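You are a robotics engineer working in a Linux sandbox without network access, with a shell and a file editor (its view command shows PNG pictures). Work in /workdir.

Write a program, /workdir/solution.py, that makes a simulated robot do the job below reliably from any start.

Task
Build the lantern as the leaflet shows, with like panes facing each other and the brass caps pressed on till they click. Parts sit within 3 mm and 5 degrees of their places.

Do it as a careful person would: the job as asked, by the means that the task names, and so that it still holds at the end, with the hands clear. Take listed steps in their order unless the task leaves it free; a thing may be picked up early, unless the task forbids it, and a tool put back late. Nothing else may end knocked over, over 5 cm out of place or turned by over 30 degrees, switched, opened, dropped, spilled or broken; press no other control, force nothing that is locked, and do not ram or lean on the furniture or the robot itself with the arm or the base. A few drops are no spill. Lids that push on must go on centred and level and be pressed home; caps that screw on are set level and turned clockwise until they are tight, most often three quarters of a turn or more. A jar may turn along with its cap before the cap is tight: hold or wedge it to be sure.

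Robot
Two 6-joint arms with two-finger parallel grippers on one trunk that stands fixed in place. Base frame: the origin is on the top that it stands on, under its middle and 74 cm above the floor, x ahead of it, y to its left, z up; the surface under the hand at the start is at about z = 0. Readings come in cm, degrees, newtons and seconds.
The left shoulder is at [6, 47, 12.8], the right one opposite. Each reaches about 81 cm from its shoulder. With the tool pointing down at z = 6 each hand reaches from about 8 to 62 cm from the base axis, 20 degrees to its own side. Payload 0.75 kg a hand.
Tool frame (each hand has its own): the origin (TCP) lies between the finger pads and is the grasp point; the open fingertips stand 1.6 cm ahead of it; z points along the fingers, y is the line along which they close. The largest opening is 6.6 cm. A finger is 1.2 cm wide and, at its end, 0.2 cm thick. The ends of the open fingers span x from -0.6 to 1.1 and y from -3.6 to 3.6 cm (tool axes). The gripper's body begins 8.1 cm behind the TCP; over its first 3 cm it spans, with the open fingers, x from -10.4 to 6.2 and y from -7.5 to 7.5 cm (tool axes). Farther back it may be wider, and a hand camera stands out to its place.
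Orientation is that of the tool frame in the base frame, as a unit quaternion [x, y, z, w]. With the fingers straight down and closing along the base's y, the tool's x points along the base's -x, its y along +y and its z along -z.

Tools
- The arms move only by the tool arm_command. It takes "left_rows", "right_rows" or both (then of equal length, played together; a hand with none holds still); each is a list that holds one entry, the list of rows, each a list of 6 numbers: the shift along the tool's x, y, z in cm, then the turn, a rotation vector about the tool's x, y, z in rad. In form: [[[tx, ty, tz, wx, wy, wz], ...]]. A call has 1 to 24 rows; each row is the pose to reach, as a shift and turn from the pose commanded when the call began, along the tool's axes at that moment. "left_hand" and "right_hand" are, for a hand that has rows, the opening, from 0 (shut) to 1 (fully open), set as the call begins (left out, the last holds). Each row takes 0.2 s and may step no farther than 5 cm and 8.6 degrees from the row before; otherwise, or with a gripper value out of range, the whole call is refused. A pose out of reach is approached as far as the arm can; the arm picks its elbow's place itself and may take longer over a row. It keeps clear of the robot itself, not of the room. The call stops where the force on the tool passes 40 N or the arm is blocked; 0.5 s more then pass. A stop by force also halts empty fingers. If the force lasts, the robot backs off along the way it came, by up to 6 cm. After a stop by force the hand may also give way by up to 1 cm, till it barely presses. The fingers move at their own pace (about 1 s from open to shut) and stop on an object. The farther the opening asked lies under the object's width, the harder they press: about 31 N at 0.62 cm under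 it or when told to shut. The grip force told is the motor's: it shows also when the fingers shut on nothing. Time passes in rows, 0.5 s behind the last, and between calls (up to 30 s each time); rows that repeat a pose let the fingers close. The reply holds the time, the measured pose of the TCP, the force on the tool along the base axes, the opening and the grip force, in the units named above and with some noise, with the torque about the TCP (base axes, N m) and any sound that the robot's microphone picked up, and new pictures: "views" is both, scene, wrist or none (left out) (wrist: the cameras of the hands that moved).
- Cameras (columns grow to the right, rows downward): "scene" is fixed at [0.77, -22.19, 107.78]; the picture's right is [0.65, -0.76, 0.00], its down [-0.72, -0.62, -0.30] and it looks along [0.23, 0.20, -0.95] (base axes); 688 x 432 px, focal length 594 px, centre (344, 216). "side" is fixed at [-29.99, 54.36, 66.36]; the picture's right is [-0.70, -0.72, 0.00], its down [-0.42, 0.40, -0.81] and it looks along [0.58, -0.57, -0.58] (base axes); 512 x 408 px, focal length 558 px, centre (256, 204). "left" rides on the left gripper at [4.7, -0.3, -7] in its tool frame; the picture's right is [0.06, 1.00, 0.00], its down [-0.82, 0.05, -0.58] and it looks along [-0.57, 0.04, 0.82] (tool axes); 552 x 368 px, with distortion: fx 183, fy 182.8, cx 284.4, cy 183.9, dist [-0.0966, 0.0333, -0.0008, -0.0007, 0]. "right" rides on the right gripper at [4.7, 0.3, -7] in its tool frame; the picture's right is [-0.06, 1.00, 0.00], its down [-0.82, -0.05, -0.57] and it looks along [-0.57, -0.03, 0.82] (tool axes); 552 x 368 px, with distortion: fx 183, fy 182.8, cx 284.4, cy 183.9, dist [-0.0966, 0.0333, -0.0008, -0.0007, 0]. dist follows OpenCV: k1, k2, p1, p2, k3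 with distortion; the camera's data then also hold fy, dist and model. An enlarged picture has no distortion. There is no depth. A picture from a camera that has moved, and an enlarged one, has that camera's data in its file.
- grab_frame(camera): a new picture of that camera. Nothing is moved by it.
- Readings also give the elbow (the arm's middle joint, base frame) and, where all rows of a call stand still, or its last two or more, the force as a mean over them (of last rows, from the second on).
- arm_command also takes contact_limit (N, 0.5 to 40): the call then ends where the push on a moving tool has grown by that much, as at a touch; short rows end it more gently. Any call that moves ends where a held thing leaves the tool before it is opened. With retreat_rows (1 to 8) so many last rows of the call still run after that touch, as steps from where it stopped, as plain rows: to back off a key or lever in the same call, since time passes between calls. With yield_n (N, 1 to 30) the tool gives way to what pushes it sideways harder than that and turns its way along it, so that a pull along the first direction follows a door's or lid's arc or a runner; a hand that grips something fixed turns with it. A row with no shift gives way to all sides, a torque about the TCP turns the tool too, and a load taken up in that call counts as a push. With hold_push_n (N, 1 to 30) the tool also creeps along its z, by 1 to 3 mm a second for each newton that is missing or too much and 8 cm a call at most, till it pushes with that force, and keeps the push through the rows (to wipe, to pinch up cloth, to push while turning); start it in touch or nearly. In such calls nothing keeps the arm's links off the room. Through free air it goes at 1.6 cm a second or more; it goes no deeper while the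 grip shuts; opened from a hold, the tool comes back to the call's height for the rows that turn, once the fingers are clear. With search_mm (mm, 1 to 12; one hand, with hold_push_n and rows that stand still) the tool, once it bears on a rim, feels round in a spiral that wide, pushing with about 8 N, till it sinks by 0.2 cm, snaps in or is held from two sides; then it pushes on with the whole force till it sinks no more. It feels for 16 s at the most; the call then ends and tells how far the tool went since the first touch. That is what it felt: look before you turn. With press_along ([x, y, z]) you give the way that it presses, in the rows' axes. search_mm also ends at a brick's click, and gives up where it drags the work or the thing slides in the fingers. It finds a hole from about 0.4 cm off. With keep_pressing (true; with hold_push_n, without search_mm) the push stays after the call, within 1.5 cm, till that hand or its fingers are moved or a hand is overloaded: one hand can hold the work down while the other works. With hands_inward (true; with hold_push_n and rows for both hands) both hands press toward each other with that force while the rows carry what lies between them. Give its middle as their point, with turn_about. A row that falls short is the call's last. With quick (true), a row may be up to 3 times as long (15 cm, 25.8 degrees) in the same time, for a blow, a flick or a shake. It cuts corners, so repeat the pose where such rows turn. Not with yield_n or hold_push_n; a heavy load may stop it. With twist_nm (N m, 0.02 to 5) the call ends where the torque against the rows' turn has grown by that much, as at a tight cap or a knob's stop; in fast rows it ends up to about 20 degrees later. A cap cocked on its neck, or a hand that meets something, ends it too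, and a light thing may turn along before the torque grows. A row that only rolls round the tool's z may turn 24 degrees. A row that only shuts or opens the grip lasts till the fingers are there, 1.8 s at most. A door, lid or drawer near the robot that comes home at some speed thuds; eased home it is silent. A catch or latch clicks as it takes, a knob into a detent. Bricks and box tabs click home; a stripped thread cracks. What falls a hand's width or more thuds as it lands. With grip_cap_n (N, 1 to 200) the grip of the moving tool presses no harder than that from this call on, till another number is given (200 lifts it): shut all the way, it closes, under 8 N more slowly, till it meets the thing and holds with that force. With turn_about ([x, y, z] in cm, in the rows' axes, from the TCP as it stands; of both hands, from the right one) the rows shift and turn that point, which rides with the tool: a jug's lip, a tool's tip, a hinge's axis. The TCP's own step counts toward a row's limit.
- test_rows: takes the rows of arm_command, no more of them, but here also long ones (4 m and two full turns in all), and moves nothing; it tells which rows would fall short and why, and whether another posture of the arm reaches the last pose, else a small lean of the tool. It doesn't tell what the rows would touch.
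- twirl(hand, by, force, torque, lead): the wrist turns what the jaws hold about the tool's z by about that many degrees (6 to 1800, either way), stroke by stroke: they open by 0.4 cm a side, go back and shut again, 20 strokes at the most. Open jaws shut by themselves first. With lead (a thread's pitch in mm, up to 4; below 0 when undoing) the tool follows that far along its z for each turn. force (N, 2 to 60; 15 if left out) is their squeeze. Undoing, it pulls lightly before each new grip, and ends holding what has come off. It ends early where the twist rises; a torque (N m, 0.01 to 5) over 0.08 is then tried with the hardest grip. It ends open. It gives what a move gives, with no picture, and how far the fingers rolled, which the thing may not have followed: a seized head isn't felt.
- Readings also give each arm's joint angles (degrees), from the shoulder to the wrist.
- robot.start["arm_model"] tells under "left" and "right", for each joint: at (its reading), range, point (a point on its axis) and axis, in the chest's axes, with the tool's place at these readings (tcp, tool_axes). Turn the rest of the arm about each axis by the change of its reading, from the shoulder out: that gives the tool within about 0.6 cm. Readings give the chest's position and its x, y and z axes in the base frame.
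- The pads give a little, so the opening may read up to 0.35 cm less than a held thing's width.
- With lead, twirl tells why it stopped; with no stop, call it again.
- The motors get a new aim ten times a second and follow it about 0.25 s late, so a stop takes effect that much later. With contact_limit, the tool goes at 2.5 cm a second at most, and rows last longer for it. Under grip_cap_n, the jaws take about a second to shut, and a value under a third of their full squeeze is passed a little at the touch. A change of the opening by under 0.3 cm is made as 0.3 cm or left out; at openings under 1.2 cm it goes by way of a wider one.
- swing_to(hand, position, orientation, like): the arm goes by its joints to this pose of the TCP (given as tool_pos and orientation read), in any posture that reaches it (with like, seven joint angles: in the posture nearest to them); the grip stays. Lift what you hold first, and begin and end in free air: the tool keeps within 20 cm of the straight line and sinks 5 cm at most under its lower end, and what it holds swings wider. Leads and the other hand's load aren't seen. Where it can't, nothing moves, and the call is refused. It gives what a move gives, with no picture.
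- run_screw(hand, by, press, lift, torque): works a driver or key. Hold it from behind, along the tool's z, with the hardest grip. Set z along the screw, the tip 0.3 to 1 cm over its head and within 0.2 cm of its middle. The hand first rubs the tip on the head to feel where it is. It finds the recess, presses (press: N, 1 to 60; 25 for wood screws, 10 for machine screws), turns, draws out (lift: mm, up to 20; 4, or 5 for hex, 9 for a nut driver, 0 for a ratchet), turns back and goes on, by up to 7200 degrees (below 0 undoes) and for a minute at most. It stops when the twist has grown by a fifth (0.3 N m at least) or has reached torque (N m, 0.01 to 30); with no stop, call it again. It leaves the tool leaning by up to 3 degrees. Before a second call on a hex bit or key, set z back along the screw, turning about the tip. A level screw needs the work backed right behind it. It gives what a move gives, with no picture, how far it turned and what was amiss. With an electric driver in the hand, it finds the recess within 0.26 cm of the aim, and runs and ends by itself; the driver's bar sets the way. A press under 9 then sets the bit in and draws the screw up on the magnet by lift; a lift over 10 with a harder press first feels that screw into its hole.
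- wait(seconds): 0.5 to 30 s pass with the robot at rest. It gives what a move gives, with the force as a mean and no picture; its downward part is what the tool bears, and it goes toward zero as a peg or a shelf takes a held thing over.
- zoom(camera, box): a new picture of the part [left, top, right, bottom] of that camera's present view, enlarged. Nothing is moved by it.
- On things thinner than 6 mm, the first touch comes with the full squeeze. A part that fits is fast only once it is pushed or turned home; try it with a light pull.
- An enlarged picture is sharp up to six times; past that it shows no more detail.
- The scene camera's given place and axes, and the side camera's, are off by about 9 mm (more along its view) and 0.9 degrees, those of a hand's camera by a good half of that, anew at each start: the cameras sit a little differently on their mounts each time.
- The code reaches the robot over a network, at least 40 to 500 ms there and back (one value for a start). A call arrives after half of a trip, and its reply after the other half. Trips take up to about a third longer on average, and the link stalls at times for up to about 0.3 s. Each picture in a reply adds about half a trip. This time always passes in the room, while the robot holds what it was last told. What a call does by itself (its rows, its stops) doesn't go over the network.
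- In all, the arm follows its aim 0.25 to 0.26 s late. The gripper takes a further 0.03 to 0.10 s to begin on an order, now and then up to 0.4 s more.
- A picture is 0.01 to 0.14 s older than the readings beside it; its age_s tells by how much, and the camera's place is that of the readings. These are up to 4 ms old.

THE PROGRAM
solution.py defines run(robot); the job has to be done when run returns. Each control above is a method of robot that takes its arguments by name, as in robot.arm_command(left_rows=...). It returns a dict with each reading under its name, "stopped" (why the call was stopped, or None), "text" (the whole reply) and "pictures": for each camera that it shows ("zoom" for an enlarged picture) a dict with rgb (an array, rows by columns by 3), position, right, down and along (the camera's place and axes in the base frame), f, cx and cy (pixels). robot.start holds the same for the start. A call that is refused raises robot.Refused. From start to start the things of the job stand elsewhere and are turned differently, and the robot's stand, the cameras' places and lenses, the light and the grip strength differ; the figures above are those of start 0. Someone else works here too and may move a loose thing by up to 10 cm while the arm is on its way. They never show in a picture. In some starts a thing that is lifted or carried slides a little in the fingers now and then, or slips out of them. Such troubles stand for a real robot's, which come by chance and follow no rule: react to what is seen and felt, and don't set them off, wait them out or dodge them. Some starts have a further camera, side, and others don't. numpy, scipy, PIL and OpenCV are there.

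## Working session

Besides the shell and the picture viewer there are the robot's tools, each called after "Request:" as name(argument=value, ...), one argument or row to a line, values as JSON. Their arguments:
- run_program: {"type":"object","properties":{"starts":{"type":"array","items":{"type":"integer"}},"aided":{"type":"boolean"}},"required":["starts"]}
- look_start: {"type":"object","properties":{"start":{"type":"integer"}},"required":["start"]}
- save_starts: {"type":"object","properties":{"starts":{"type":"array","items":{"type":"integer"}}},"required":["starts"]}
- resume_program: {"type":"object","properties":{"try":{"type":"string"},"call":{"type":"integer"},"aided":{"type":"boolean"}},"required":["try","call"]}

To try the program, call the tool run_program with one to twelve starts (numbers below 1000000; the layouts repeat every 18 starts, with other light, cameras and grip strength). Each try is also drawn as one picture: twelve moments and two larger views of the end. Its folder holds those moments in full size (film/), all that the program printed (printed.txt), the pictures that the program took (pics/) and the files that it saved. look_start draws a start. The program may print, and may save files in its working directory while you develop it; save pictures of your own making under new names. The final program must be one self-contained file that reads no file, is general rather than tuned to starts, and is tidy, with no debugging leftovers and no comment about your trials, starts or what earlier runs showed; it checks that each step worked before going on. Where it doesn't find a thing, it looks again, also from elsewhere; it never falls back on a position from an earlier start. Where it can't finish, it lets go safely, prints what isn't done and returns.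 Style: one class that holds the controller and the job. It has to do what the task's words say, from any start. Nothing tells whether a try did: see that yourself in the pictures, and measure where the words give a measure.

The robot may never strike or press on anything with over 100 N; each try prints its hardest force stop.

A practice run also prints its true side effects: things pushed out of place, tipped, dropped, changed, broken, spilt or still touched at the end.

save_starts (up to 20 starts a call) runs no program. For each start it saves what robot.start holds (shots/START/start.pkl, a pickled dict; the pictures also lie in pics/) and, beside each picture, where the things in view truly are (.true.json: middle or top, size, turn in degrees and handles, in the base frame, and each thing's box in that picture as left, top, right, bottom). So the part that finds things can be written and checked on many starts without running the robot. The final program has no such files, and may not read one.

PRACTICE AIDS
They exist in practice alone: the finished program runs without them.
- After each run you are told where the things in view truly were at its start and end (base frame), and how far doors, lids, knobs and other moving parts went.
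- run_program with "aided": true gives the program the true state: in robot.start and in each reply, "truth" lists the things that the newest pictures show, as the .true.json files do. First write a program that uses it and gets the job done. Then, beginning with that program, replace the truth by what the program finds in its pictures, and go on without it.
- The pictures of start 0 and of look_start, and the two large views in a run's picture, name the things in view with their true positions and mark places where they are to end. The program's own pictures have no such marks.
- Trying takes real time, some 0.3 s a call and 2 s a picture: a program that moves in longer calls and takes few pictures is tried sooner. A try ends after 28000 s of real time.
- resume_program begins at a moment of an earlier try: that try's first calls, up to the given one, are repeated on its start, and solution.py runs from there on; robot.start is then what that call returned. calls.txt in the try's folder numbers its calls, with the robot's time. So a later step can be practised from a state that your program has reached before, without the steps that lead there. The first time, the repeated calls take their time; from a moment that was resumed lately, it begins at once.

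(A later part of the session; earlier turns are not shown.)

```bash
cd /workdir && sed -n 600,1150p solution.py
```

```text
# arm's foot and of its camera. These are their deviations before anything has been seen.
CALIBRATION_PRIOR = np.r_[1.6, 1.1, 1.1, 3.5, 1.6, 3.0, 0.3, 0.3, 2.0, 2.0, 0.4, 0.15, 0.15, 0.5, [0.5] * 3, [0.5] * 3]

LINK_SHAPES = [
    shape([box((-8, 6), (-6, 6), (-10, 4))], grain=3),
    shape([box((-2.5, 2.5), (-5, 5), (0, 30)), box((-2.5, 9), (-5.5, 5.5), (25, 33.5))], grain=3),
    shape([box((-3, 3), (-5, 5), (0, 12)), box((-2.8, 2.8), (-3.5, 3.5), (12, 32))], grain=2),
    shape([box((-3.8, 2.8), (-7.5, 7.5), (-10.5, -7.5)), box((2.8, 6.2), (-1.2, 1.2), (-10, -7.4)),
           box((-11.5, -3.8), (-2.4, 2.4), (-14.5, -9.3)), box((-4.2, 2.2), (-3.2, 3.2), (-22, -10.5))], grain=1.2),
]
FINGERS = [shape([hull([(x, side * y, z) for xs, ys, z in (((-0.6, 0.6), (0, 0.25), 1.55),
                                                           ((-3.0, 2.2), (0.6, 2.6), -5.5),
                                                           ((-3.0, 2.2), (0.8, 2.8), -7.5))
                        for x in xs for y in ys])], grain=0.5) for side in (-1, 1)]
FOOT_ZONE = shape([turned((11, -12.8), (11, -5.3), (10.7, -5), sides=16)], grain=2)
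FIXED_ROBOT = shape([turned((5.5, 0), (5.5, 7)), hull(np.vstack([ring(3, 7, sides=8), ring(3, 60, (-15, 0), 8)]))]
                    + [hull(np.vstack([ring(11.5, z, (6, y), 8) for z in (0, 3)])) for y in (-47, 47)], grain=2)


def stack_poses(R, p):
    T = np.zeros(np.broadcast_shapes(R.shape[:-2], p.shape[:-1]) + (4, 4))
    T[..., :3, :3], T[..., :3, 3], T[..., 3, 3] = R, p, 1
    return T


def small_poses(x):
    """Poses from shifts and small turns in degrees."""
    return stack_poses(spin(0, x[..., 3]) @ spin(1, x[..., 4]) @ spin(2, x[..., 5]), x[..., :3])


def link_poses(side, q):
    """Turret, upper arm, forearm and tool as seen from the shoulder; side is -1 for the left arm."""
    q = np.asarray(q, float)
    turret = spin(2, side * q[..., 0])
    upper = turret @ spin(1, q[..., 1])
    fore = upper @ spin(1, q[..., 2])
    tool = fore @ spin(2, side * q[..., 3]) @ spin(1, q[..., 4]) @ spin(2, side * q[..., 5])
    elbow = upper @ UPPER_ARM
    tcp = elbow + FOREARM * fore[..., 2] + WRIST_TO_TCP * tool[..., 2]
    return [stack_poses(R, p) for R, p in ((turret, 0 * tcp), (upper, 0 * tcp), (fore, elbow), (tool, tcp))]


def tool_jacobian(side, q):
    """Shift (cm) and turn (rad) of the tool for a degree of each joint."""
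    return offset(link_poses(side, q + 0.01 * np.eye(6))[3], link_poses(side, q)[3]).T * 100


def joint_angles(side, T):
    """The joints for tool poses seen from the shoulder, with the elbow up; NaN where out of reach."""
    x, y, z = np.moveaxis(T[..., :3, 3] - WRIST_TO_TCP * T[..., :3, 2], -1, 0)
    upper, crank = np.linalg.norm(UPPER_ARM), np.arctan2(UPPER_ARM[0], UPPER_ARM[2])
    cosine = (x * x + y * y + z * z - upper ** 2 - FOREARM ** 2) / (2 * upper * FOREARM)
    bend = np.arccos(np.where(abs(cosine) < 1, cosine, np.nan))
    swing = np.degrees(np.arctan2(y, x))
    lift = np.degrees(np.arctan2(np.hypot(x, y), z) - crank
                      - np.arctan2(FOREARM * np.sin(bend), upper + FOREARM * np.cos(bend)))
    elbow = np.degrees(bend + crank)
    M = spin(1, -lift - elbow) @ spin(2, -swing) @ T[..., :3, :3]
    wrist = np.degrees([np.arctan2(M[..., 1, 2], M[..., 0, 2]), np.arccos(np.clip(M[..., 2, 2], -1, 1)),
                        np.arctan2(M[..., 2, 1], -M[..., 2, 0])])
    return np.stack([side * swing, lift, elbow, side * wrist[0], wrist[1], side * wrist[2]], -1)


def leverage(q):
    """How far ahead the wrist is of the shoulder and of the elbow."""
    lift, pitch = np.radians(q[..., 1]), np.radians(q[..., 1] + q[..., 2])
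    fore = FOREARM * np.sin(pitch)
    return UPPER_ARM[0] * np.cos(lift) + UPPER_ARM[2] * np.sin(lift) + fore, fore


def joint_errors(q, calibration):
    """True joint angles minus those that are read."""
    reach, fore = leverage(q)
    return (calibration[..., :6] + np.eye(6)[1] * (calibration[..., 6] * (reach - 40) / 20)[..., None]
            + np.eye(6)[2] * (calibration[..., 7] * (fore - 28) / 20)[..., None])


def lever_arms(side, q, point=HAND_CENTRE):
    """How far a point of the tool sinks for a radian of each joint: the lever of a weight there."""
    tools = link_poses(side, q[..., None, :] + np.vstack([np.zeros(6), 0.01 * np.eye(6)]))[3]
    height = (tools @ np.r_[point, 1])[..., 2]
    return (height[..., :1] - height[..., 1:]) / np.radians(0.01)


def lead_terms(side, q, directions):
    """What the lead of an aim over its joint depends on, for joints that move in these directions."""
    lever = lever_arms(side, q)
    return np.stack([np.ones_like(lever), lever, directions + 0 * lever, directions * abs(lever)], -1)


def strain(q):
    """How awkward postures are: stretched, near a joint's end or with a straight wrist."""
    low, high = JOINT_RANGE
    ease = np.minimum((q - low) / (10, 10, 25, 50, 25, 15), (high - q) / (10, 10, 10, 50, 10, 15))
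    cost = (np.maximum(1 - ease, 0) ** 2).sum(-1)
    return np.where((ease >= 0).all(-1), cost, np.inf)


def gap_between(a, b, limit):
    """The least distance between two bodies, negative where they overlap, and the limit at most."""
    for one, other in ((a, b), (b, a)):
        relative = inverse(other.T) @ one.T
        centre, points = apply(relative, one.shape.centre), None
        for solid in other.shape.solids:
            if depth_outside(solid, centre) < one.shape.radius + limit:
                points = apply(relative, one.shape.points) if points is None else points
                limit = min(limit, depth_outside(solid, points).min())
    return limit


def least_gap(these, those, limit):
    if these and those:
        centres = [np.array([apply(b.T, b.shape.centre) for b in group]) for group in (these, those)]
        apart = (np.linalg.norm(centres[0][:, None] - centres[1], axis=2)
                 - np.add.outer([b.shape.radius for b in these], [b.shape.radius for b in those]))
        for i, j in np.argwhere(apart < limit):
            limit = gap_between(these[i], those[j], limit)
    return limit


# ---------------------------------------------------------------- the job

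class LanternBuilder:
    """Drives both arms, keeps track of the kit and builds the lantern."""

    def __init__(self, robot):
        self.robot = robot
        self.lenses = robot.start["pictures"]
        self.rng = np.random.default_rng(0)
        self.arms = [self.new_arm(name, side) for name, side in zip(HANDS, (-1, 1))]
        self.bodies = []
        self.cameras = {}
        self.board_colours = {}
        self.robot_pose = np.eye(4)
        self.snapped = False
        self.candle, self.lid, *self.caps = map(new_part, ["candle", "lid"] + ["cap"] * 4)
        self.posts = {}
        self.read(robot.start)

    def new_arm(self, name, side):
        start = self.robot.start
        tool = pose(Rotation.from_quat(start[name + "_orientation"]).as_matrix(), start[name + "_tool_pos"])
        return Record(name=name, side=side, shoulder=pose(None, SHOULDER * (1, -side, 1)), q=None, aim=None,
                      factors=LEAD_FACTORS.copy(), factor_doubt=np.diag(LEAD_DEVIATIONS.ravel() ** 2),
                      width=FULL_OPENING, held=None, grip=None, sightings=[],
                      mount=inverse(tool) @ camera_pose(start["pictures"][name]),
                      calibration=np.zeros(len(CALIBRATION_PRIOR)), doubt=np.diag(CALIBRATION_PRIOR ** 2))

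    def other(self, arm):
        return self.arms[arm is self.arms[0]]

    # ------------------------------------------------------------ readings and kinematics

    def read(self, reply):
        """Takes in a reply. The tool's pose is told more finely than the joints, so both are used."""
        self.snapped |= any(sound in reply["text"].lower() for sound in ("snap", "click"))
        weights = 1 / np.r_[[0.012] * 3, [0.0009] * 3]
        for arm in self.arms:
            q = np.delete(np.array(reply[arm.name + "_joint angles"], float), 2)
            told = pose(Rotation.from_quat(reply[arm.name + "_orientation"]).as_matrix(),
                        reply[arm.name + "_tool_pos"])
            J = tool_jacobian(arm.side, q) * weights[:, None]
            miss = offset(told, arm.shoulder @ link_poses(arm.side, q)[3]) * weights
            arm.q = q + np.linalg.solve(J.T @ J + np.eye(6) / 0.035 ** 2, J.T @ miss)
            arm.width = reply[arm.name + "_width"]
            arm.force = np.array(reply[arm.name + "_wrist_force"])
            if arm.held:
                arm.held.T = self.tool(arm) @ arm.grip
                if arm.width < 0.4 * HANDLING[arm.held.kind].width:
                    arm.held.lost, arm.held = True, None

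    def foot(self, arm, calibration):
        return self.robot_pose @ arm.shoulder @ small_poses(calibration[..., 8:14])

    def links(self, arm, q=None, calibration=None):
        q = arm.q if q is None else q
        calibration = arm.calibration if calibration is None else calibration
        foot = self.foot(arm, calibration)
        return [foot @ T for T in link_poses(arm.side, q + joint_errors(q, calibration))]

    def tool(self, arm, q=None):
        """Where the tool truly is at these joint readings."""
        return self.links(arm, q)[3]

    def eye(self, arm, q, calibration):
        return self.links(arm, q, calibration)[3] @ arm.mount @ small_poses(calibration[..., 14:])

    def solve(self, arm, T):
        """The joint readings at which the tool truly has these poses."""
        true = joint_angles(arm.side, inverse(self.foot(arm, arm.calibration)) @ T)
        return true - joint_errors(true - arm.calibration[:6], arm.calibration)

    # ------------------------------------------------------------ moving

    def send(self, arm, aims, opening=None):
        """Plays joint aims as rows. Tells whether they all ran."""
        poses, last = [link_poses(arm.side, arm.aim)[3]], arm.aim
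        for aim in aims:
            step = offset(link_poses(arm.side, aim)[3], poses[-1])
            count = int(max(np.linalg.norm(step[:3]) / 4.6, np.degrees(np.linalg.norm(step[3:])) / 8.2)) + 1
            poses += list(link_poses(arm.side, np.linspace(last, aim, count + 1)[1:])[3])
            last = aim
        hand = {} if opening is None else {arm.name + "_hand": float(np.clip(opening / FULL_OPENING, 0, 1))}
        for first in range(0, len(poses) - 1, 24):
            rows = offset(inverse(poses[first]) @ np.array(poses[first + 1:first + 25]), np.eye(4))
            reply = self.robot.arm_command(**{arm.name + "_rows": [rows.tolist()]}, **hand)
            self.read(reply)
            hand = {}
            if reply["stopped"] or "out of reach" in reply["text"]:
                self.take_aim(arm, arm.q)
                return False
        arm.aim = last
        return True

    def aims_for(self, arm, q, directions):
        """The aims that bring the joints to q when they move in these directions (0: at rest)."""
        aims = q + (lead_terms(arm.side, q, directions) * arm.factors).sum(-1)
        if arm.held:
            weight = 0.0981 * HANDLING[arm.held.kind].mass
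            aims -= weight * lever_arms(arm.side, q, apply(arm.grip, arm.held.shape.centre)) / STIFFNESS
        return aims

    def take_aim(self, arm, q):
        """Rows count from the commanded pose; a swing to a posture close by makes that pose known."""
        aim = self.aims_for(arm, q, np.zeros(6))
        T = arm.shoulder @ link_poses(arm.side, aim)[3]
        try:
            self.read(self.robot.swing_to(hand=arm.name, position=T[:3, 3].tolist(),
                                          orientation=Rotation.from_matrix(T[:3, :3]).as_quat().tolist(),
                                          like=np.insert(aim, 2, 0).tolist()))
        except self.robot.Refused:
            aim = self.aims_for(arm, arm.q, np.zeros(6))
        arm.aim = aim

    def follow(self, arm, path, opening=None, touching=False):
        """Leads the joints along a path, each aim running ahead by what friction holds back."""
        start = trailing = arm.q
        directions = []
        for q in path:
            trailing = np.clip(trailing, q - 0.03, q + 0.03)
            directions.append((q - trailing) / 0.03)
        aims = list(self.aims_for(arm, np.array(path), np.array(directions)))
        done = self.send(arm, aims + aims[-1:], opening)
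        if done and not touching:
            self.learn_leads(arm, start, path[-1], directions[-1])
        return done

    def learn_leads(self, arm, start, goal, directions):
        """Updates the lead factors from where the joints have come to rest in free air."""
        moved = arm.q - start
        directions = np.where(abs(goal - start) > 0.08, directions, np.where(abs(moved) > 0.12, np.sign(moved), 0))
        used = np.flatnonzero(abs(directions) > 0.9)
        arm.factor_doubt += np.kron(np.eye(6), np.diag([0.02 + 0.05 * min(abs(moved).max() / 30, 1), 0, 0, 0]) ** 2)
        H = (np.eye(6)[:, :, None] * lead_terms(arm.side, arm.q, directions)).reshape(6, 24)[used]
        miss = (arm.aim - self.aims_for(arm, arm.q, directions))[used]
        wobble = np.linalg.inv(tool_jacobian(arm.side, arm.q))[used, 3:] * np.radians(0.22)
        S = H @ arm.factor_doubt @ H.T + wobble @ wobble.T + 0.07 ** 2 * np.eye(len(used))
        if len(used) and miss @ np.linalg.solve(S, miss) < 60:
            gain = np.linalg.solve(S, H @ arm.factor_doubt).T
            arm.factors += (gain @ miss).reshape(6, 4)
            arm.factor_doubt -= gain @ H @ arm.factor_doubt

    def forget_leads(self, arm):
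        """Leads that were learnt while the hand touched something are wrong, so the learning starts anew."""
        arm.factors, arm.factor_doubt = LEAD_FACTORS.copy(), np.diag(LEAD_DEVIATIONS.ravel() ** 2)

    def set_fingers(self, arm, opening):
        return self.send(arm, [arm.aim] * 3, opening)

    def glide(self, arm, T, pace=1.0, opening=None, touching=False):
        """Moves the tool in a straight line, by pace cm a row. Tells whether it could."""
        start = self.tool(arm)
        step = offset(T, start)
        count = int(max(np.linalg.norm(step[:3]), np.degrees(np.linalg.norm(step[3:])) / 3) / pace) + 1
        path = self.solve(arm, np.array([nudged(start, step * (k + 1) / count) for k in range(count)]))
        if not np.isfinite(path).all() or abs(np.diff(np.vstack([arm.q, path]), axis=0)).max() > 25:
            return False
        return self.follow(arm, path, opening, touching)

    def settle(self, arm, T, point=(0, 0, 0), within=0.1, rounds=4, pace=0.6):
        """Glides to T, and again till this point of the tool is where T wants it. Tells the miss."""
        goal = T
        for _ in range(rounds):
            if not self.glide(arm, goal, pace):
                return np.inf
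            now = self.tool(arm)
            miss = apply(T, point) - apply(now, point)
            askew = np.degrees(np.linalg.norm(offset(T, now)[3:])) > 1.0
            if np.linalg.norm(miss * (1, 1, 0.5)) < within and not askew:
                break
            goal = T if askew else shifted(now, miss)
        return np.linalg.norm(miss * (1, 1, 0.5))

    def arm_bodies(self, arm, q=None, width=None):
        """The links from the turret out, then the two fingers."""
        links = self.links(arm, q)
        half = (arm.width if width is None else width) / 2
        return ([Record(shape=s, T=T) for s, T in zip(LINK_SHAPES, links)]
                + [Record(shape=s, T=links[3] @ at(0, side * half, 0)) for s, side in zip(FINGERS, (-1, 1))])

    def surroundings(self, arm):
        return self.without(arm.held) + self.arm_bodies(self.other(arm))

    def clearance(self, arm, q, things, limit, width=None):
        """Room between the things and the arm in this posture, with what it holds."""
        parts = self.arm_bodies(arm, q, width)[2:]
        if arm.held:
            parts.append(Record(shape=arm.held.shape, T=parts[1].T @ arm.grip))
        return least_gap(parts, things, min(limit, self.room_at_foot(arm, parts[1:], limit + 2) - 1.5))

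    def room_at_foot(self, arm, parts, limit):
        """The robot keeps a hand's body, the first of the parts, away from its arm's foot; the rest may come closer."""
        zone = [Record(shape=FOOT_ZONE, T=self.robot_pose @ arm.shoulder)]
        return least_gap(parts[:1], zone, least_gap(parts[1:], zone, limit - 2) + 2)

    def route(self, arm, goal, margin):
        """Postures to pass on the way to the goal that keep the margin, or None."""
        things = self.surroundings(arm)
        ends = [(self.tool(arm, q)[:3, 3], self.clearance(arm, q, things, margin)) for q in (arm.q, goal)]

        def clear(a, b):
            count = int(self.effort(arm, a, b) * 2.5) + 2
            for q in sorted(np.linspace(a, b, count + 1)[1:], key=lambda q: abs(q - (a + b) / 2).sum()):
                place = self.tool(arm, q)[:3, 3]
                need = min(margin, *(gap - 0.3 + 0.2 * np.linalg.norm(place - end) for end, gap in ends))
                if self.clearance(arm, q, things, need) < need:
                    return False
            return True

        def raised(q, lift, fold):
            return np.clip(q + (0, -lift, fold, 0, 0, 0), JOINT_RANGE[0] - 5, JOINT_RANGE[1] + 3)

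        ways = [[]]
        for lift, fold in ((7, 0), (14, 0), (20, 12), (28, 5), (35, 30)):
            first, second = raised(arm.q, lift, fold), raised(goal, lift, fold)
            ways += [[(first + second) / 2], [first, second]]
        ways += [[HOME], [raised(arm.q, 14, 0), HOME, raised(goal, 14, 0)]]
        for _ in range(40):
            ways.append([raised(q + self.rng.normal(size=6) * (12, 0, 0, 15, 15, 30), *self.rng.uniform(-5, 35, 2))
                         for q in (arm.q, goal)])
        for way in ways:
            stops = [arm.q, *way, goal]
            if all(clear(a, b) for a, b in zip(stops, stops[1:])):
                return stops
        return None

    def effort(self, arm, a, b):
        """The rows that a move by the joints takes at full pace."""
        T = link_poses(arm.side, np.linspace(a, b, 9))[3]
        steps = offset(T[1:], T[:-1])
        return 8 * max(np.linalg.norm(steps[:, :3], axis=1).max() / 3.8,
                       np.degrees(np.linalg.norm(steps[:, 3:], axis=1)).max() / 7.5, abs(b - a).max() / 80)

    def travel(self, arm, goal, margin=2.5, opening=None):
        """Takes the arm through free air to a posture, sending the other arm home if it is in the way."""
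        if not np.isfinite(goal).all():
            return False
        other = self.other(arm)
        crowded = self.clearance(arm, goal, self.arm_bodies(other), 3) < 3
        stops = None if crowded else self.route(arm, goal, margin)
        if stops is None and abs(other.q - HOME).max() > 5:
            self.go_through(other, self.route(other, HOME, margin))
        stops = stops or self.route(arm, goal, margin) or self.route(arm, goal, margin / 2)
        return self.go_through(arm, stops, opening)

    def go_through(self, arm, stops, opening=None):
        if stops is None:
            return False
        path = []
        for a, b in zip(stops, stops[1:]):
            count = int(self.effort(arm, a, b)) + 4
            pace = np.minimum(np.minimum(np.arange(count) + 1, count - np.arange(count)), 3)
            path += list(a + np.outer(np.cumsum(pace) / pace.sum(), b - a))
        done = self.follow(arm, path, opening)
        if done and np.linalg.norm((self.tool(arm) - self.tool(arm, path[-1]))[:3, 3]) > 1.1:
            self.forget_leads(arm)
        return done

    # ------------------------------------------------------------ looking

    def add(self, kind, T):
        self.bodies.append(new_part(kind, T))
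        return self.bodies[-1]

    def all_of(self, kind):
        return [b for b in self.bodies if b.kind == kind]

    def without(self, *parts):
        return [b for b in self.bodies if not any(b is part for part in parts)]

    def eye_jacobian(self, arm, q):
        """The camera's poses in these postures, and how they change with the calibration."""
        count = len(arm.calibration)
        T = self.eye(arm, q[:, None], arm.calibration + np.vstack([np.zeros(count), 1e-3 * np.eye(count)]))
        steps = offset(T[:, 1:].reshape(-1, 4, 4), np.repeat(T[:, 0], count, 0))
        return T[:, 0], steps.reshape(len(q), count, 6).transpose(0, 2, 1) * 1e3

    def camera(self, name, q=None):
        """The pose of a camera and its covariance."""
        if name not in HANDS:
            return self.cameras[name].T, self.cameras[name].covariance
        arm = self.arms[HANDS.index(name)]
        (T,), (J,) = self.eye_jacobian(arm, (arm.q if q is None else q)[None])
        return T, J @ arm.doubt @ J.T + spread(0.08, 0.15)

    def look(self, name, points=None, most=6.0):
        """A picture, enlarged up to `most` times so that it just holds the points."""
        lens = self.lenses[name]
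        size = np.array(lens["rgb"].shape[1::-1], float)
        middle, factor = size / 2, 1.0
        if points is not None:
            local = apply(inverse(self.camera(name)[0]), points)
            uv = np.clip(local[:, :2] / np.maximum(local[:, 2:], 0.1), -1.6, 1.6)
            k1, k2 = lens["dist"][:2] if "dist" in lens else (0, 0)
            r2 = (uv * uv).sum(1, keepdims=True)
            uv = np.clip(uv * (1 + k1 * r2 + k2 * r2 * r2) * lens["f"] + (lens["cx"], lens["cy"]), 0, size)
            middle = (uv.min(0) + uv.max(0)) / 2
            factor = np.clip((size / (np.ptp(uv, axis=0) + 8)).min(), 1, most)
        half = size / factor / 2
        middle = np.clip(middle, half, size - half)
        reply = self.robot.zoom(camera=name, box=np.r_[middle - half, middle + half].round().astype(int).tolist())
        return self.view_of(name, reply["pictures"]["zoom"])

    def view_of(self, name, picture):
        q = self.arms[HANDS.index(name)].q if name in HANDS else None
        view = make_view(picture, *self.camera(name, q))
        view.name, view.q, view.prior = name, q, view.T
        for arm in self.arms:
            if arm.name == name:
                view.riders = [Record(shape=b.shape, T=inverse(view.T) @ b.T) for b in self.arm_bodies(arm)]
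            else:
                view.blockers += self.arm_bodies(arm)
        return view

    def scenery(self):
        return [b for b in self.bodies if b.kind not in ("robot", "table")]

    def edge_groups(self, views, bodies, step):
        """The visible edges of the bodies, as `search_edges` takes them."""
        groups = []
        for view in views:
            found = [edge_geometry(view, b.T, *visible_edges(view, b, self.without(b) + [b], step, -20))
                     for b in bodies]
            groups.append((view, np.vstack([f[0] for f in found]), np.vstack([f[2] for f in found])))
        return groups

    def register(self, view):
        """Finds a camera that may be well off its expected pose. Tells whether the kit was found."""
        landmarks = [b for b in self.bodies if b.kind in ("board", "base", "frame", "post", "pane")]
        view.blockers += [b for b in self.bodies if not any(b is m for m in landmarks + view.blockers)]
        points, shades = shade_chart()
        shown = in_picture(view, points, -50) & ~hidden(view.T[:3, 3], points, landmarks + view.blockers)
        best = Record(match=-1)
        for _ in range(3):
            view.T = view.prior
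            covariance = view.covariance
            if np.trace(covariance[:3, :3]) > 0.6 ** 2 and shown.sum() > 40:
                step = search_shades(view, points[shown], shades[shown], view.T[:3, 3], covariance, self.rng)
                view.T, covariance = nudged_against(view.T, step), spread(0.5, 0.8)
            step = search_edges(self.edge_groups([view], landmarks, 14), view.T[:3, 3], covariance, self.rng)
            view.T = nudged_against(view.T, step)
            adjust([view], landmarks, [], (6, 4, 3, 2, 1.5, 1.2, 1.2))
            if view.match > best.match:
                best = Record(T=view.T, match=view.match, count=view.count, fitted=view.fitted)
            if view.match > 0.55:
                break
        vars(view).update(vars(best))
        bare = points[(shades == 1) & in_picture(view, points)]
        column, row = project(view, bare[~unseen(view, bare, self.bodies)]).astype(int).T
        if len(row) > 30:
            self.board_colours.setdefault(view.name, []).append(np.median(colour_terms(view.rgb[row, column]), 0))
        return view.match > 0.5 and view.count > 200

    def learn(self, view):
        """Improves a camera's calibration from a picture in which the kit was found well."""
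        if view.match < 0.35 or view.count < 100:
            return
        if view.name not in HANDS:
            self.cameras[view.name] = Record(T=view.T, covariance=view.fitted + spread(0.1, 0.06))
            return
        arm = self.arms[HANDS.index(view.name)]
        arm.sightings.append((view.q, view.T, np.linalg.inv(4 * view.fitted + spread(0.05, 0.1))))
        q, seen, weights = map(np.array, zip(*arm.sightings))
        for _ in range(3):
            T, J = self.eye_jacobian(arm, q)
            miss = offset(seen, T)
            surprise = np.einsum("ni,nij,nj->n", miss, weights, miss)
            W = weights / (1 + surprise / (20 + 2 * np.median(surprise)))[:, None, None]
            arm.doubt = np.linalg.inv(np.diag(CALIBRATION_PRIOR ** -2.0) + (J.transpose(0, 2, 1) @ W @ J).sum(0))
            arm.calibration = arm.calibration + arm.doubt @ (np.einsum("nia,nij,nj->a", J, W, miss)
                                                             - arm.calibration / CALIBRATION_PRIOR ** 2)

    def find_board(self):
        """Finds the board in the first pictures and from then on keeps all places in its frame."""
        self.add("board", np.eye(4))
        self.base = self.add("base", at(0, 0, MAT_TOP))
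        self.frame = self.add("frame", FRAME_REST)
        for kind, rack in (("post", POST_RACK), ("pane", PANE_RACK)):
            for T in rack:
                self.add(kind, T)
        pictures = {name: p for name, p in self.lenses.items() if name not in HANDS}
        best = None
        for x, y in itertools.product((28, 38), (-10, 0)):
            self.robot_pose = inverse(at(x, y, 0))
            self.cameras["scene"] = Record(T=self.robot_pose @ camera_pose(pictures["scene"]),
                                           covariance=spread(0.8, 0.7))
            view = self.view_of("scene", pictures["scene"])
            points, shades = shade_chart()
            shown = ~hidden(view.T[:3, 3], points, self.bodies + view.blockers)
            guess = inverse(nudged(np.eye(4), search_shades(view, points[shown], shades[shown], np.zeros(3),
                                                            spread((5, 5, 0), (0, 0, 8)), self.rng)))
            self.robot_pose = guess @ self.robot_pose
            self.cameras["scene"].T = guess @ view.T
            view = self.view_of("scene", pictures["scene"])
            self.register(view)
            if best is None or view.match > best.view.match:
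                best = Record(view=view, robot_pose=self.robot_pose)
            if view.match > 0.55:
                break
        self.robot_pose = best.robot_pose
        self.learn(best.view)
        views = [best.view]
        for name in pictures.keys() - {"scene"}:
            self.cameras[name] = Record(T=self.robot_pose @ camera_pose(pictures[name]), covariance=spread(1.2, 0.8))
            view = self.view_of(name, pictures[name])
            if self.register(view):
                self.learn(view)
                views.append(view)
            else:
                del self.cameras[name]
        self.bodies += [Record(kind="robot", shape=FIXED_ROBOT, T=self.robot_pose),
                        Record(kind="table", shape=TABLE, T=np.eye(4))]
        self.leaflet = self.add("leaflet", at(18.5, 0, 0))
        self.measure(views, [(self.leaflet, spread((2.5, 3.5, 0.05), (0.05, 0.5, 4)))])

    def measure(self, views, doubts):
        """Fits the cameras and some bodies, given with their covariances, to the pictures."""
        for view in views:
            view.blockers += [b for b in self.bodies if b.kind in ("robot", "table")]
        for body, covariance in doubts:
            body.prior, body.covariance = body.T, covariance
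        for body, covariance in doubts:
            if np.trace(covariance[:3, :3]) > 0.2 ** 2:
                groups = self.edge_groups(views, [body], 7)
                body.T = nudged(body.T, search_edges(groups, body.T[:3, 3], covariance, self.rng))
        adjust(views, self.scenery(), [body for body, _ in doubts])

    def viewpoints(self, arm, target, distances, slants):
        """Postures that show the target clear of the fingers, slanted by these angles from above."""
        mount = pose(spin(0, -20)) @ inverse(arm.mount @ small_poses(arm.calibration[14:]))
        T = np.array([pose(leaning(azimuth, slant, 90 + roll), target) @ at(0, 0, -distance) @ mount
```

```bash
cd /workdir && sed -n 1150,1600p solution.py
```

```text
        T = np.array([pose(leaning(azimuth, slant, 90 + roll), target) @ at(0, 0, -distance) @ mount
                      for azimuth in range(0, 360, 20) for slant in slants for distance in distances
                      for roll in range(0, 360, 30)])
        q = self.solve(arm, T)
        return q[strain(q) < 1]

    def survey(self, arm, target):
        """Looks at a place from the posture that tells most about the arm's calibration."""
        options = self.viewpoints(arm, np.r_[target, BOARD_TOP], (33, 38), (10, 25, 40))
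        _, J = self.eye_jacobian(arm, options)
        gain = np.linalg.slogdet(J @ arm.doubt @ J.transpose(0, 2, 1) + spread(0.1, 0.2))[1]
        margin = 3.5 if len(arm.sightings) > 1 else 6.0
        for q in options[np.argsort(3 * strain(options) + abs(options - arm.q).max(1) / 60 - gain)]:
            if self.clearance(arm, q, self.bodies, margin) >= margin and self.travel(arm, q, margin, FULL_OPENING):
                view = self.look(arm.name)
                if self.register(view):
                    self.learn(view)
                return [view]
        return []

    def calibrate(self, arm):
        """Lets a hand look over its side of the board till its pictures agree with its joints."""
        views = []
        places = [(x, -arm.side * y) for x, y in ((0, 3), (0, 12), (-12, 8), (2, 28), (8, 3), (-3, 0))]
        for turn, place in enumerate(places * 3):
            views += self.survey(arm, place)
            if turn >= len(places) - 1:
                priors = [self.camera(arm.name, view.q) for view in views]
                arm.sightings = []
                for view, (T, covariance) in zip(views, priors):
                    view.prior, view.covariance = T, covariance + spread(0.15, 0.25)
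                    if self.register(view) and np.linalg.norm(offset(view.T, T)[:3]) < 1:
                        self.learn(view)
                if len(arm.sightings) >= 5:
                    break
        self.travel(arm, HOME)
        return views if len(arm.sightings) >= 5 else []

    # ------------------------------------------------------------ finding parts

    def tint_map(self, view, tint):
        return tinted(view, tint, np.median(self.board_colours.get(view.name) or self.board_colours["scene"], 0))

    def tint_share(self, part, views, tint=None):
        """The share of the part's telling points that show its tint."""
        points, found = apply(part.T, LOOKS[part.kind].points), [[]]
        for view in views if tint or part.tint else ():
            shown = in_picture(view, points) & ~unseen(view, points, self.without(part))
            column, row = project(view, points[shown]).astype(int).T
            found.append(self.tint_map(view, tint or part.tint)[row, column])
        found = np.concatenate(found)
        return found.sum() / (len(found) + 1)

    def overviews(self):
        """Fresh pictures of the table: from the fixed cameras first, then from hands that go round it."""
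        for arm in self.arms:
            self.travel(arm, HOME, opening=FULL_OPENING)
        fields = [np.array(list(itertools.product((-30, 25), (y - 17, y + 17), (2,)))) for y in (-38, -8, 22)]
        views = [self.look(name, field) for name in self.cameras for field in fields]
        for view in views:
            self.measure([view], [])
        yield views
        for places in (((11, 0), (-14, 5), (15, 26), (-12, 30)), ((0, 0), (0, 14), (5, 42), (-22, 18), (-24, -6))):
            views = []
            for arm in self.arms:
                for x, y in places:
                    views += self.survey(arm, (x, -arm.side * y))
                self.travel(arm, HOME)
            yield views

    def traces(self, part, views):
        """Places where the part's tint shows and nothing that is known explains it, the clearest first."""
        corner, cell, areas = np.array([-40.0, -70.0]), 0.5, np.zeros((150, 260), np.float32)
        height = 3.0 if part.kind in ("candle", "lid") else 1.0
        colourful = [b for b in self.bodies if b.kind not in FLOORS]
        for view in views:
            uv = 2 * np.argwhere(self.tint_map(view, part.tint)[::2, ::2])[:, ::-1]
            stride = len(uv) // 4000 + 1
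            rays = np.c_[(uv[::stride] - view.centre) / view.f, np.ones(len(uv[::stride]))] @ view.T[:3, :3].T
            rays = rays[unit(rays)[:, 2] < -0.45]
            rays = rays[~hidden(view.T[:3, 3], view.T[:3, 3] - rays * view.T[2, 3] / rays[:, 2:], colourful, 0.5)]
            seen = np.zeros_like(areas)
            for level in {BOARD_TOP / 2, 3.6, self.frame.T[2, 3] + FRAME_HEIGHT if self.frame.placed else 3.6}:
                depth = (level + height - view.T[2, 3]) / rays[:, 2]
                points = view.T[:3, 3] + depth[:, None] * rays
                index = np.floor((points[:, :2] - corner) / cell).astype(int)
                keep = np.flatnonzero((depth > 5) & ((index >= 0) & (index < areas.shape)).all(1))
                keep = keep[abs(floor_under(points[keep], self.bodies) - level) < 1]
                keep = keep[~unseen(view, points[keep], self.bodies)]
                np.add.at(seen, tuple(index[keep].T), stride * (2 * depth[keep] / view.f) ** 2)
            areas += cv2.GaussianBlur(np.minimum(seen, 0.5), (0, 0), 3 if part.kind in ("candle", "pane") else 1.5)
        places = []
        while len(places) < 5 and areas.max() > 0.025:
            i, j = np.unravel_index(areas.argmax(), areas.shape)
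            places.append(corner + (np.array([i, j]) + 0.5) * cell)
            cv2.circle(areas, (int(j), int(i)), 6, 0, -1)
        return places

    def silhouettes(self, pane, views, place):
        """The poses near a place in which a pane best covers what shows of its tint."""
        others, charts = [b for b in self.without(pane) if b.kind not in ("table", "board", "robot")], []
        for view in views:
            found = self.tint_map(view, pane.tint)[2::4, 2::4]
            uv = 4 * np.argwhere(found | True)[:, ::-1] + 2
            rays = np.c_[(uv - view.centre) / view.f, np.ones(len(uv))] @ view.T[:3, :3].T
            far = view.T[:3, 3] + rays * (view.T[2, 3] - 0.5) / np.maximum(-rays[:, 2:], 0.2)
            chart = np.where(found.ravel(), 1, 0.7 * (unseen(view, far, others) - 1))
            chart[hidden(view.T[:3, 3], far, [b for b in others if b.tint == pane.tint], 0.3)] = 0
            charts.append((view, chart.reshape(found.shape) * ((view.T[:3, 3] - (*place, 5)) ** 2).sum()))
        starts = [pose(spin(2, heading) @ spin(0, tilt), (*place, 5)) @ at(0, 0, -PANE_HEIGHT / 2)
                  for heading in SQUARE for tilt in (30, 90)]
        for doubt in (spread(2.5, 25), spread(0.6, 6)):
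            fits = sorted((search_silhouette(charts, T, doubt, self.rng) for T in starts), key=lambda fit: -fit[1])
            starts = [T @ flip(turn) for T, _ in fits[:3] for turn in (0, 90)]
        return [T if T[2, 2] > 0 else T @ flip(180) for T, _ in fits[:4]]

    def outlines(self, part, views):
        """For a part without a tint of its own: the place near its last one where its edges fit best."""
        last = part.T
        guesses = [T for step in itertools.product((-8, -4, 0, 4, 8), repeat=2)
                   for T in self.resting(part, last[:2, 3] + step)[:1]]
        self.likeliest(part, views, guesses, spread((2, 2, 0.4), (2, 2, 25)))
        found, part.T = part.T, last
        return [found]

    def resting(self, part, place):
        """The poses in which a part may lie with its telling points at the place."""
        looks, poses = LOOKS[part.kind], []
        floors = [b for b in self.bodies if b.kind in FLOORS]
        for tilt in looks.tilts:
            for heading in range(0, 360 if tilt or part.kind not in ROUND else 1, 30):
                R = spin(2, heading) @ spin(0, tilt)
                T = pose(R, np.r_[place, 40] - R @ looks.points.mean(0))
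                points = apply(T, part.shape.points)
                levels = np.percentile(floor_under(points, floors), (15, 85), method="nearest")
                poses += [shifted(T, (level - points[:, 2].min()) * UP) for level in levels[int(np.ptp(levels) < 0.5):]]
                if part.kind == "post" and np.ptp(levels) >= 0.5:
                    poses[-2:] = [let_down(part.shape, poses[-1], floors)]
        return poses

    def likeliest(self, part, views, guesses, doubt):
        """Gives the part the pose that fits best, starting from each guess. Tells how well it fits."""
        steady = [Record(**{**vars(view), "prior": view.T, "covariance": view.fitted,
                            "blockers": view.blockers + self.without(part)}) for view in views]
        results = []
        for T in guesses:
            part.T = part.prior = T
            part.covariance = about(doubt, -T[:3, :3] @ LOOKS[part.kind].points.mean(0))
            part.T = nudged(T, search_edges(self.edge_groups(views, [part], 7), T[:3, 3], part.covariance, self.rng))
            for view, original in zip(steady, views):
                view.T = original.T
            adjust(steady, [part], [part], (3, 2, 1.5, 1.2))
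            gap = least_gap([part], self.without(part), 2.0)
            seated = any(np.linalg.norm((part.T - seat)[:3, 3]) < 0.6 for seat in part.haunts)
            afloat = 0 if seated else max(gap - 0.3, -gap - (0.9 if part.kind == "pane" else 0.3), 0)
            score = part.match * min(part.count / 30, 1) + 0.3 * (self.tint_share(part, views) - afloat)
            results.append((score + 0.1 * seated, score, part.T))
        _, score, part.T = max(results, key=lambda result: result[0])
        return score

    def find_grooves(self, post, views):
        """Of a post's four turns about its axis, gives it the one whose grooves the pictures show."""
        def evidence(T):
            self.likeliest(post, views, [T], spread(0.02, 0.3))
            return (post.match - 0.3) * post.count

        post.T = max([post.T @ at(0, 0, 0, yaw) for yaw in SQUARE], key=evidence)

    def examine(self, part, guesses, doubt, bar, again=True):
        """Looks from two sides for the part in one of these poses. Tells whether it fits better than the bar."""
        points = np.vstack([apply(T, part.shape.points[::len(part.shape.points) // 12]) for T in guesses])
        middle, margin = points.mean(0), 4.0 if part.kind == "pane" else 1.5
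        frame = np.array(list(itertools.product(*zip(points.min(0) - margin, points.max(0) + margin))))
        sights = (points + middle) / 2
        views = self.pictures_of(sights, frame, self.cameras)
        self.bodies.append(part)
        part.T = guesses[0]
        for arm in sorted(self.arms, key=lambda arm: arm.side * middle[1]) * 2:
            if sum(view.name in HANDS for view in views) == 0 or len(views) < 2:
                if self.post_hand(arm, sights, views[-1].T[:3, 3] if views else middle, (30, 42, 55), without=part):
                    views.append(self.look(arm.name, frame + 2 * np.sign(frame - middle)))
        self.bodies = self.without(part)
        if not views:
            return False
        self.measure(views, [])
        if part.kind == "pane":
            guesses, doubt = guesses + self.silhouettes(part, views, middle[:2]), spread(0.7, 7)
        self.bodies.append(part)
        self.likeliest(part, views, guesses, doubt)
        score = self.likeliest(part, views, [part.T], spread(0.15, 4))
        framed = np.mean([in_picture(view, apply(part.T, part.shape.points)).mean() for view in views]) > 0.9
        again = again and (not framed or part.kind == "post" and len(guesses) > 1)
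        part.lost = again or score < (bar if part.tint else 0.45)
        if part.lost:
            self.bodies = self.without(part)
        elif part.kind == "post":
            self.find_grooves(part, views)
        return not part.lost or again and score > 0.35 and self.examine(part, [part.T], doubt, bar, False)

    def search(self, part, guesses=(), views=()):
        """Looks for a part where it is likely to be, then all over the table. Tells whether it was found."""
        self.bodies = self.without(part)
        if any(self.examine(part, [T], spread((0.3, 0.3, 0.2), 3), 0.65) for T in guesses):
            return True
        for pictures, bar in zip(itertools.chain([views], self.overviews()), (0.65, 0.6, 0.5, 0.45)):
            if part.kind == "pane":
                trials = (self.silhouettes(part, pictures, place)[:1] for place in self.traces(part, pictures))
            elif part.tint:
                trials = (self.resting(part, place) for place in self.traces(part, pictures))
            else:
                trials = [self.outlines(part, pictures)] if pictures else []
            if any(self.examine(part, poses, spread((0.6, 0.6, 0.3), (7, 7, 12)), bar) for poses in trials):
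                return True
        return False

    # ------------------------------------------------------------ planning

    def grasps(self, part):
        """Tool poses in the part's frame, how awkward each is, and by how much the tool comes in askew.

        A fallen pane can be taken with the tool steeper than the pane is: one finger goes under its
        edge, and the pane swings up into the grip.
        """
        handling = HANDLING[part.kind]
        up = part.T[2, :3]
        fallen = up[2] < (0.98 if part.kind == "pane" else 0.7)
        x, y, _ = -up if fallen else part.T[0, :3]
        anyhow = np.degrees(np.arctan2(y, x)) + (np.array([0, -10, 10]) if fallen else np.arange(0, 360, 15))
        leans = (0, 15, 28, 38, 46, 53, 60) + ((68, 78, 90, 100, 112, 125) if fallen else ())
        aheads = FALLEN_AHEADS[part.kind] if fallen and part.kind in FALLEN_AHEADS else [handling.ahead]
        options = []
        for point, azimuths in handling.pads:
            off_centre = 0.1 * np.hypot(*point[:2]) + 0.4 * abs(point[2] - FIRM_HOLD) * (point[2] > 5)
            for azimuth, lean, roll, ahead in itertools.product(azimuths or anyhow, leans, (0, 180), aheads):
                G = pose(leaning(azimuth, lean, roll), point) @ at(0, 0, -ahead)
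                at_edge = part.kind == "pane" and depth_outside(SHAPES["pane"].solids[0], point - 1.45 * G[:3, 2]) > 0
                cost = min(lean / 45, 1.4) ** 2 + off_centre + 1.5 * (ahead - aheads[0])
                options += [(G, cost + skew / 50, skew * np.sign(up @ G[:3, 1])) for skew in (0, 18, 32, 42)
                            if skew <= 50 * abs(up[1]) * at_edge and (lean or not roll)]
        return map(np.array, zip(*options))

    def stations(self, part, T, rise):
        """Tool poses round a grasp at T: the grasp itself, drawn back, and lifted."""
        lifted = T.copy()
        lifted[..., 2, 3] += rise
        return T, T @ at(0, 0, -HANDLING[part.kind].back), lifted

    def crowding(self, arm, part, T, rise, opening, things, least=0.75):
        """What the hand's lack of room at a grasp's stations costs; fingers may come closer than the rest."""
        gap, foot = 2.0, 3.6
        grasp, back, lifted = self.stations(part, T, rise)
        shut = min(opening, getattr(HANDLING[part.kind], "width", opening))
        for station, width in zip((grasp, back, (grasp + back) / 2, lifted, grasp), [opening] * 4 + [shut]):
            parts = self.arm_bodies(arm, self.solve(arm, station), width)
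            gap = least_gap(parts[4:], things, gap - 0.7) + 0.7
            gap = least_gap(parts[2:4], things, gap)
            gap = least_gap(parts[3:4], parts[:2], gap + 2) - 2
            if gap < least:
                return np.inf
            foot = self.room_at_foot(arm, parts[3:], foot)
        return 0.6 * (2 - gap) ** 2 + 8 * max(1.1 - gap, 0) ** 2 + min(3.6 - foot, 2.4) ** 2

    def plan(self, part, goals, rise, start=None):
        """The best arm and grasp to take the part to one of the goals, which it comes down on from `rise` above."""
        handling = HANDLING[part.kind]
        start = part.T if start is None else start
        grasps, awkwardness, angles = self.grasps(Record(kind=part.kind, T=start))
        skews = stack_poses(spin(0, angles), 1.2 * UP) @ at(0, 0, -1.2)
        picks, puts = start @ grasps @ skews, np.array(goals)[:, None] @ grasps
        lifts = min(handling.sink, 2.0) + 1.5 + abs(angles) / 6
        things, options = self.without(part), []
        floors = [b for b in things if b.kind in ("board", "base")]
        for side, (y, z) in itertools.product((-1, 1), ((handling.wide / 2, 1.5), (7.5, -7.5))):
            points = picks[:, :3] @ (0, side * y, z, 1)
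            awkwardness[points[:, 2] < floor_under(points + 3 * UP, floors)] = np.inf
        for arm in self.arms:
            costs = [np.max([strain(self.solve(arm, T)) for T in self.stations(part, poses, height)], 0)
                     for poses, height in ((picks, lifts), (puts, rise))]
            total = costs[0] + costs[1] + awkwardness
            for tried, grasp in part.misses:
                total += (tried is arm) * np.maximum(1 - np.linalg.norm(offset(grasps, grasp)[:, 3:], axis=1) / 0.7, 0)
            options += [(total[k, g], arm, k, g) for k, g in np.argwhere(np.isfinite(total))]
        options.sort(key=lambda option: option[0])
        best, known = None, {}
        for cost, arm, k, g in options:
            if best and cost >= best.cost:
                break
            for T, height, opening in ((picks[g], lifts[g], handling.wide), (puts[k, g], rise, handling.loose)):
                key = arm.name, opening, T.round(2).tobytes()
                if key not in known:
                    known[key] = self.crowding(arm, part, T, height, opening, things)
                cost += known[key]
                if cost == np.inf:
                    break
            if cost < (best.cost if best else np.inf):
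                best = Record(cost=cost, arm=arm, start=start, goal=goals[k],
                              grasp=grasps[g], skew=skews[g], lift=lifts[g])
        if best and np.linalg.norm((best.goal - start)[:2, 3]) < 2:
            best.lift = max(best.lift, best.goal[2, 3] + rise - start[2, 3])
        return best

    def turns(self, part, T):
        """The poses in which the part would sit at T just as well."""
        step = 15 if part.kind in ROUND else {"post": 360, "pane": 180, "frame": 90}[part.kind]
        return [T @ at(0, 0, 0, yaw) for yaw in range(0, 360, step)]

    def post_hand(self, arm, points, other_eye, slants, coming=(), without=None):
        """Takes a free hand to where it sees the points from another side than the other eye does."""
        target = points.mean(0)
        options = np.vstack([arm.q, self.viewpoints(arm, target, (19, 25, 32), slants)])
        screens = self.without(without) + self.arm_bodies(self.other(arm))
        taken = unit(target - other_eye)
        scores, shares = [], {}
        for k, (q, T) in enumerate(zip(options, self.eye(arm, options, arm.calibration))):
            key = T[:3, 3].round(1).tobytes()
            if key not in shares:
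                shares[key] = 1 - hidden(T[:3, 3], points, screens).mean()
            sight = target - T[:3, 3]
            useful = angle_between(sight, T[:3, :3] @ spin(0, 20)[:, 2]) < 22 and shares[key] > 0.1
            scores.append(useful * (20 + 6 * shares[key] - np.linalg.norm(sight) / 14 - strain(q)
                                    - abs(angle_between(sight, -UP) - slants[1]) / 30 - 2 * (unit(sight) @ taken) ** 4
                                    - abs(q - arm.q).max() / 90 + 0.2 * (k == 0)))
        things = self.surroundings(arm) + list(coming)
        for k in np.argsort(np.nan_to_num(scores))[::-1][:150]:
            if scores[k] > 0 and self.clearance(arm, options[k], things, 3.0, FULL_OPENING) >= 3.0:
                if k == 0 or self.go_through(arm, self.route(arm, options[k], 2.5), FULL_OPENING):
                    return True
        return False

    def watch(self, arm, points, postures):
        """Posts the other hand where it sees the points, clear of the arm's coming postures."""
        other = self.other(arm)
        coming = [b for q in postures for b in self.arm_bodies(arm, q)]
        if not self.post_hand(other, points, self.camera(arm.name)[0][:3, 3], (45, 58, 70), coming, arm.held):
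            if self.clearance(other, other.q, coming, 3.0) < 3.0:
                self.travel(other, HOME)

    def pictures_of(self, points, frame, names=None, without=None):
        """Pictures that hold the frame, from the cameras that see a good part of the points."""
        views = []
        screens = self.without(without) + [b for arm in self.arms for b in self.arm_bodies(arm)]
        for name in (*HANDS, *self.cameras) if names is None else names:
            T, lens = self.camera(name)[0], self.lenses[name]
            probe = Record(T=T, f=lens["f"], centre=np.array([lens["cx"], lens["cy"]]),
                           size=np.array(lens["rgb"].shape[1::-1]))
            shown = in_picture(probe, points) & ~hidden(T[:3, 3], points, screens)
            if shown.mean() > (0.15 if name in HANDS else 0.5):
                views.append(self.look(name, frame))
        return views

    # ------------------------------------------------------------ taking and putting

    def around(self, T, kind, margin):
        """The corners of a box round a part at T."""
        points = apply(T, SHAPES[kind].points)
        return np.array(list(itertools.product(*zip(points.min(0) - margin, points.max(0) + margin))))

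    def without_spin(self, part, before):
        """A round part's turn about its own axis can't be seen; it keeps the one that it had."""
        if part.kind in ROUND:
            turn = Rotation.align_vectors([part.T[:3, 2]], [before[:3, 2]])[0].as_matrix()
            part.T = pose(turn @ before[:3, :3], part.T[:3, 3])

    def inspect(self, arm, part):
        """Measures a part that lies ahead of the hand. Tells whether it is there."""
        before = part.T
        views = [self.look(arm.name, self.around(part.T, part.kind, 3.0))]
        shift, turn = ((0.3, 0.3, 0.05), 2) if part.kind in ROUND else ((0.15, 0.15, 0.03), (0.5, 0.5, 2))
        self.measure(views, [(part, spread(shift, turn))])
        self.without_spin(part, before)
        if part.match + 0.3 * self.tint_share(part, views) < 0.45:
            part.T, part.lost = before, True
        return not part.lost

    def take(self, part, plan):
        """Grasps the part. Tells whether the hand has it."""
        arm, handling = plan.arm, HANDLING[part.kind]
        back, askew = at(0, 0, -handling.back), abs(plan.skew[1, 2])
        if not self.travel(arm, self.solve(arm, part.T @ plan.grasp @ plan.skew @ back), opening=handling.wide):
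            return False
        if not self.inspect(arm, part):
            return False
        T = part.T @ plan.grasp @ plan.skew
        self.settle(arm, T @ at(0, 0, 1.5 - handling.back), within=0.25, rounds=2)
        if self.settle(arm, T, within=0.12, rounds=3) < 0.5:
            self.set_fingers(arm, 0)
            if -0.5 < arm.width - handling.width < 0.3 + 2.5 * askew:
                arm.held, arm.grip = part, plan.skew @ inverse(self.tool(arm)) @ part.T
                arm.grip[1, 3] -= apply(arm.grip, apply(plan.grasp, (0, 0, handling.ahead)))[1]
                return True
            self.set_fingers(arm, handling.wide)
        self.glide(arm, self.tool(arm) @ back)
        part.lost = True
        return False

    def lift(self, arm, part, height):
        """Lifts the held part clear. If it slips out, the hand draws back."""
        if arm.held is part:
            self.glide(arm, shifted(self.tool(arm), height * UP), 0.5, touching=True)
        if arm.held is not part:
            self.set_fingers(arm, HANDLING[part.kind].wide)
            self.glide(arm, self.tool(arm) @ at(0, 0, -HANDLING[part.kind].back))
        return arm.held is part

    def target_of(self, part, site):
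        """The pose at the site that is nearest to the way in which the part is turned now."""
        T = site.where()
        if part.kind in ROUND:
            return pose(Rotation.align_vectors([T[:3, 2]], [part.T[:3, 2]])[0].as_matrix() @ part.T[:3, :3], T[:3, 3])
        return max(self.turns(part, T), key=lambda option: np.trace(option[:3, :3].T @ part.T[:3, :3]))

    def contact_points(self, part, goal, sink):
        """The part's lowest points as it is now, and where they will first touch."""
        points = part.shape.points
        points = points[points[:, 2] < points[:, 2].min() + 0.5]
        points = points[::max(1, len(points) // 24)]
        return np.vstack([apply(part.T, points), apply(goal, points) + (sink + 0.1) * UP])

    def sight(self, arm, site, slack):
        """Measures the held part, which may have slid, together with what it goes into."""
        part = arm.held
        points = self.contact_points(part, self.target_of(part, site), site.sink)
        frame = np.vstack([points + d for d in np.vstack([np.eye(3), -np.eye(3)]) * 2.5] + [self.tool(arm)[:3, 3]])
        views = self.pictures_of(np.vstack([points, apply(part.T, part.shape.points[::8])]), frame, without=part)
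        tool = self.tool(arm)
        best = Record(match=0.25, T=tool @ arm.grip)
        for slack in (slack, 0.6, 1.5) if views else ():
            part.T = before = tool @ arm.grip
            doubt = about(spread((slack, 0.1, slack), (1.0, 10 * slack, 1.0), tool[:3, :3]), (before - tool)[:3, 3])
            self.measure(views, [(part, doubt)] + site.doubts)
            self.without_spin(part, before)
            if part.match > best.match + 0.05:
                best = Record(match=part.match, T=part.T)
            if part.match > 0.5:
                break
        part.T, arm.grip = best.T, inverse(tool) @ best.T

    def height_over(self, part, site):
        return part.T[2, 3] - site.where()[2, 3]

    def put(self, arm, goal, site):
        """Brings the held part over its site, measures, and lowers it in. Tells whether it went in."""
        part, aside = arm.held, (0, 0)

        def tool_at(height):
            return shifted(self.target_of(part, site) @ inverse(arm.grip), (*aside, height))

        hover = self.solve(arm, shifted(goal @ inverse(arm.grip), site.rise * UP))
        if not any(arm.held is part and self.travel(arm, hover) for _ in range(2)) or arm.held is not part:
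            return False
        self.watch(arm, self.contact_points(part, goal, site.sink),
```

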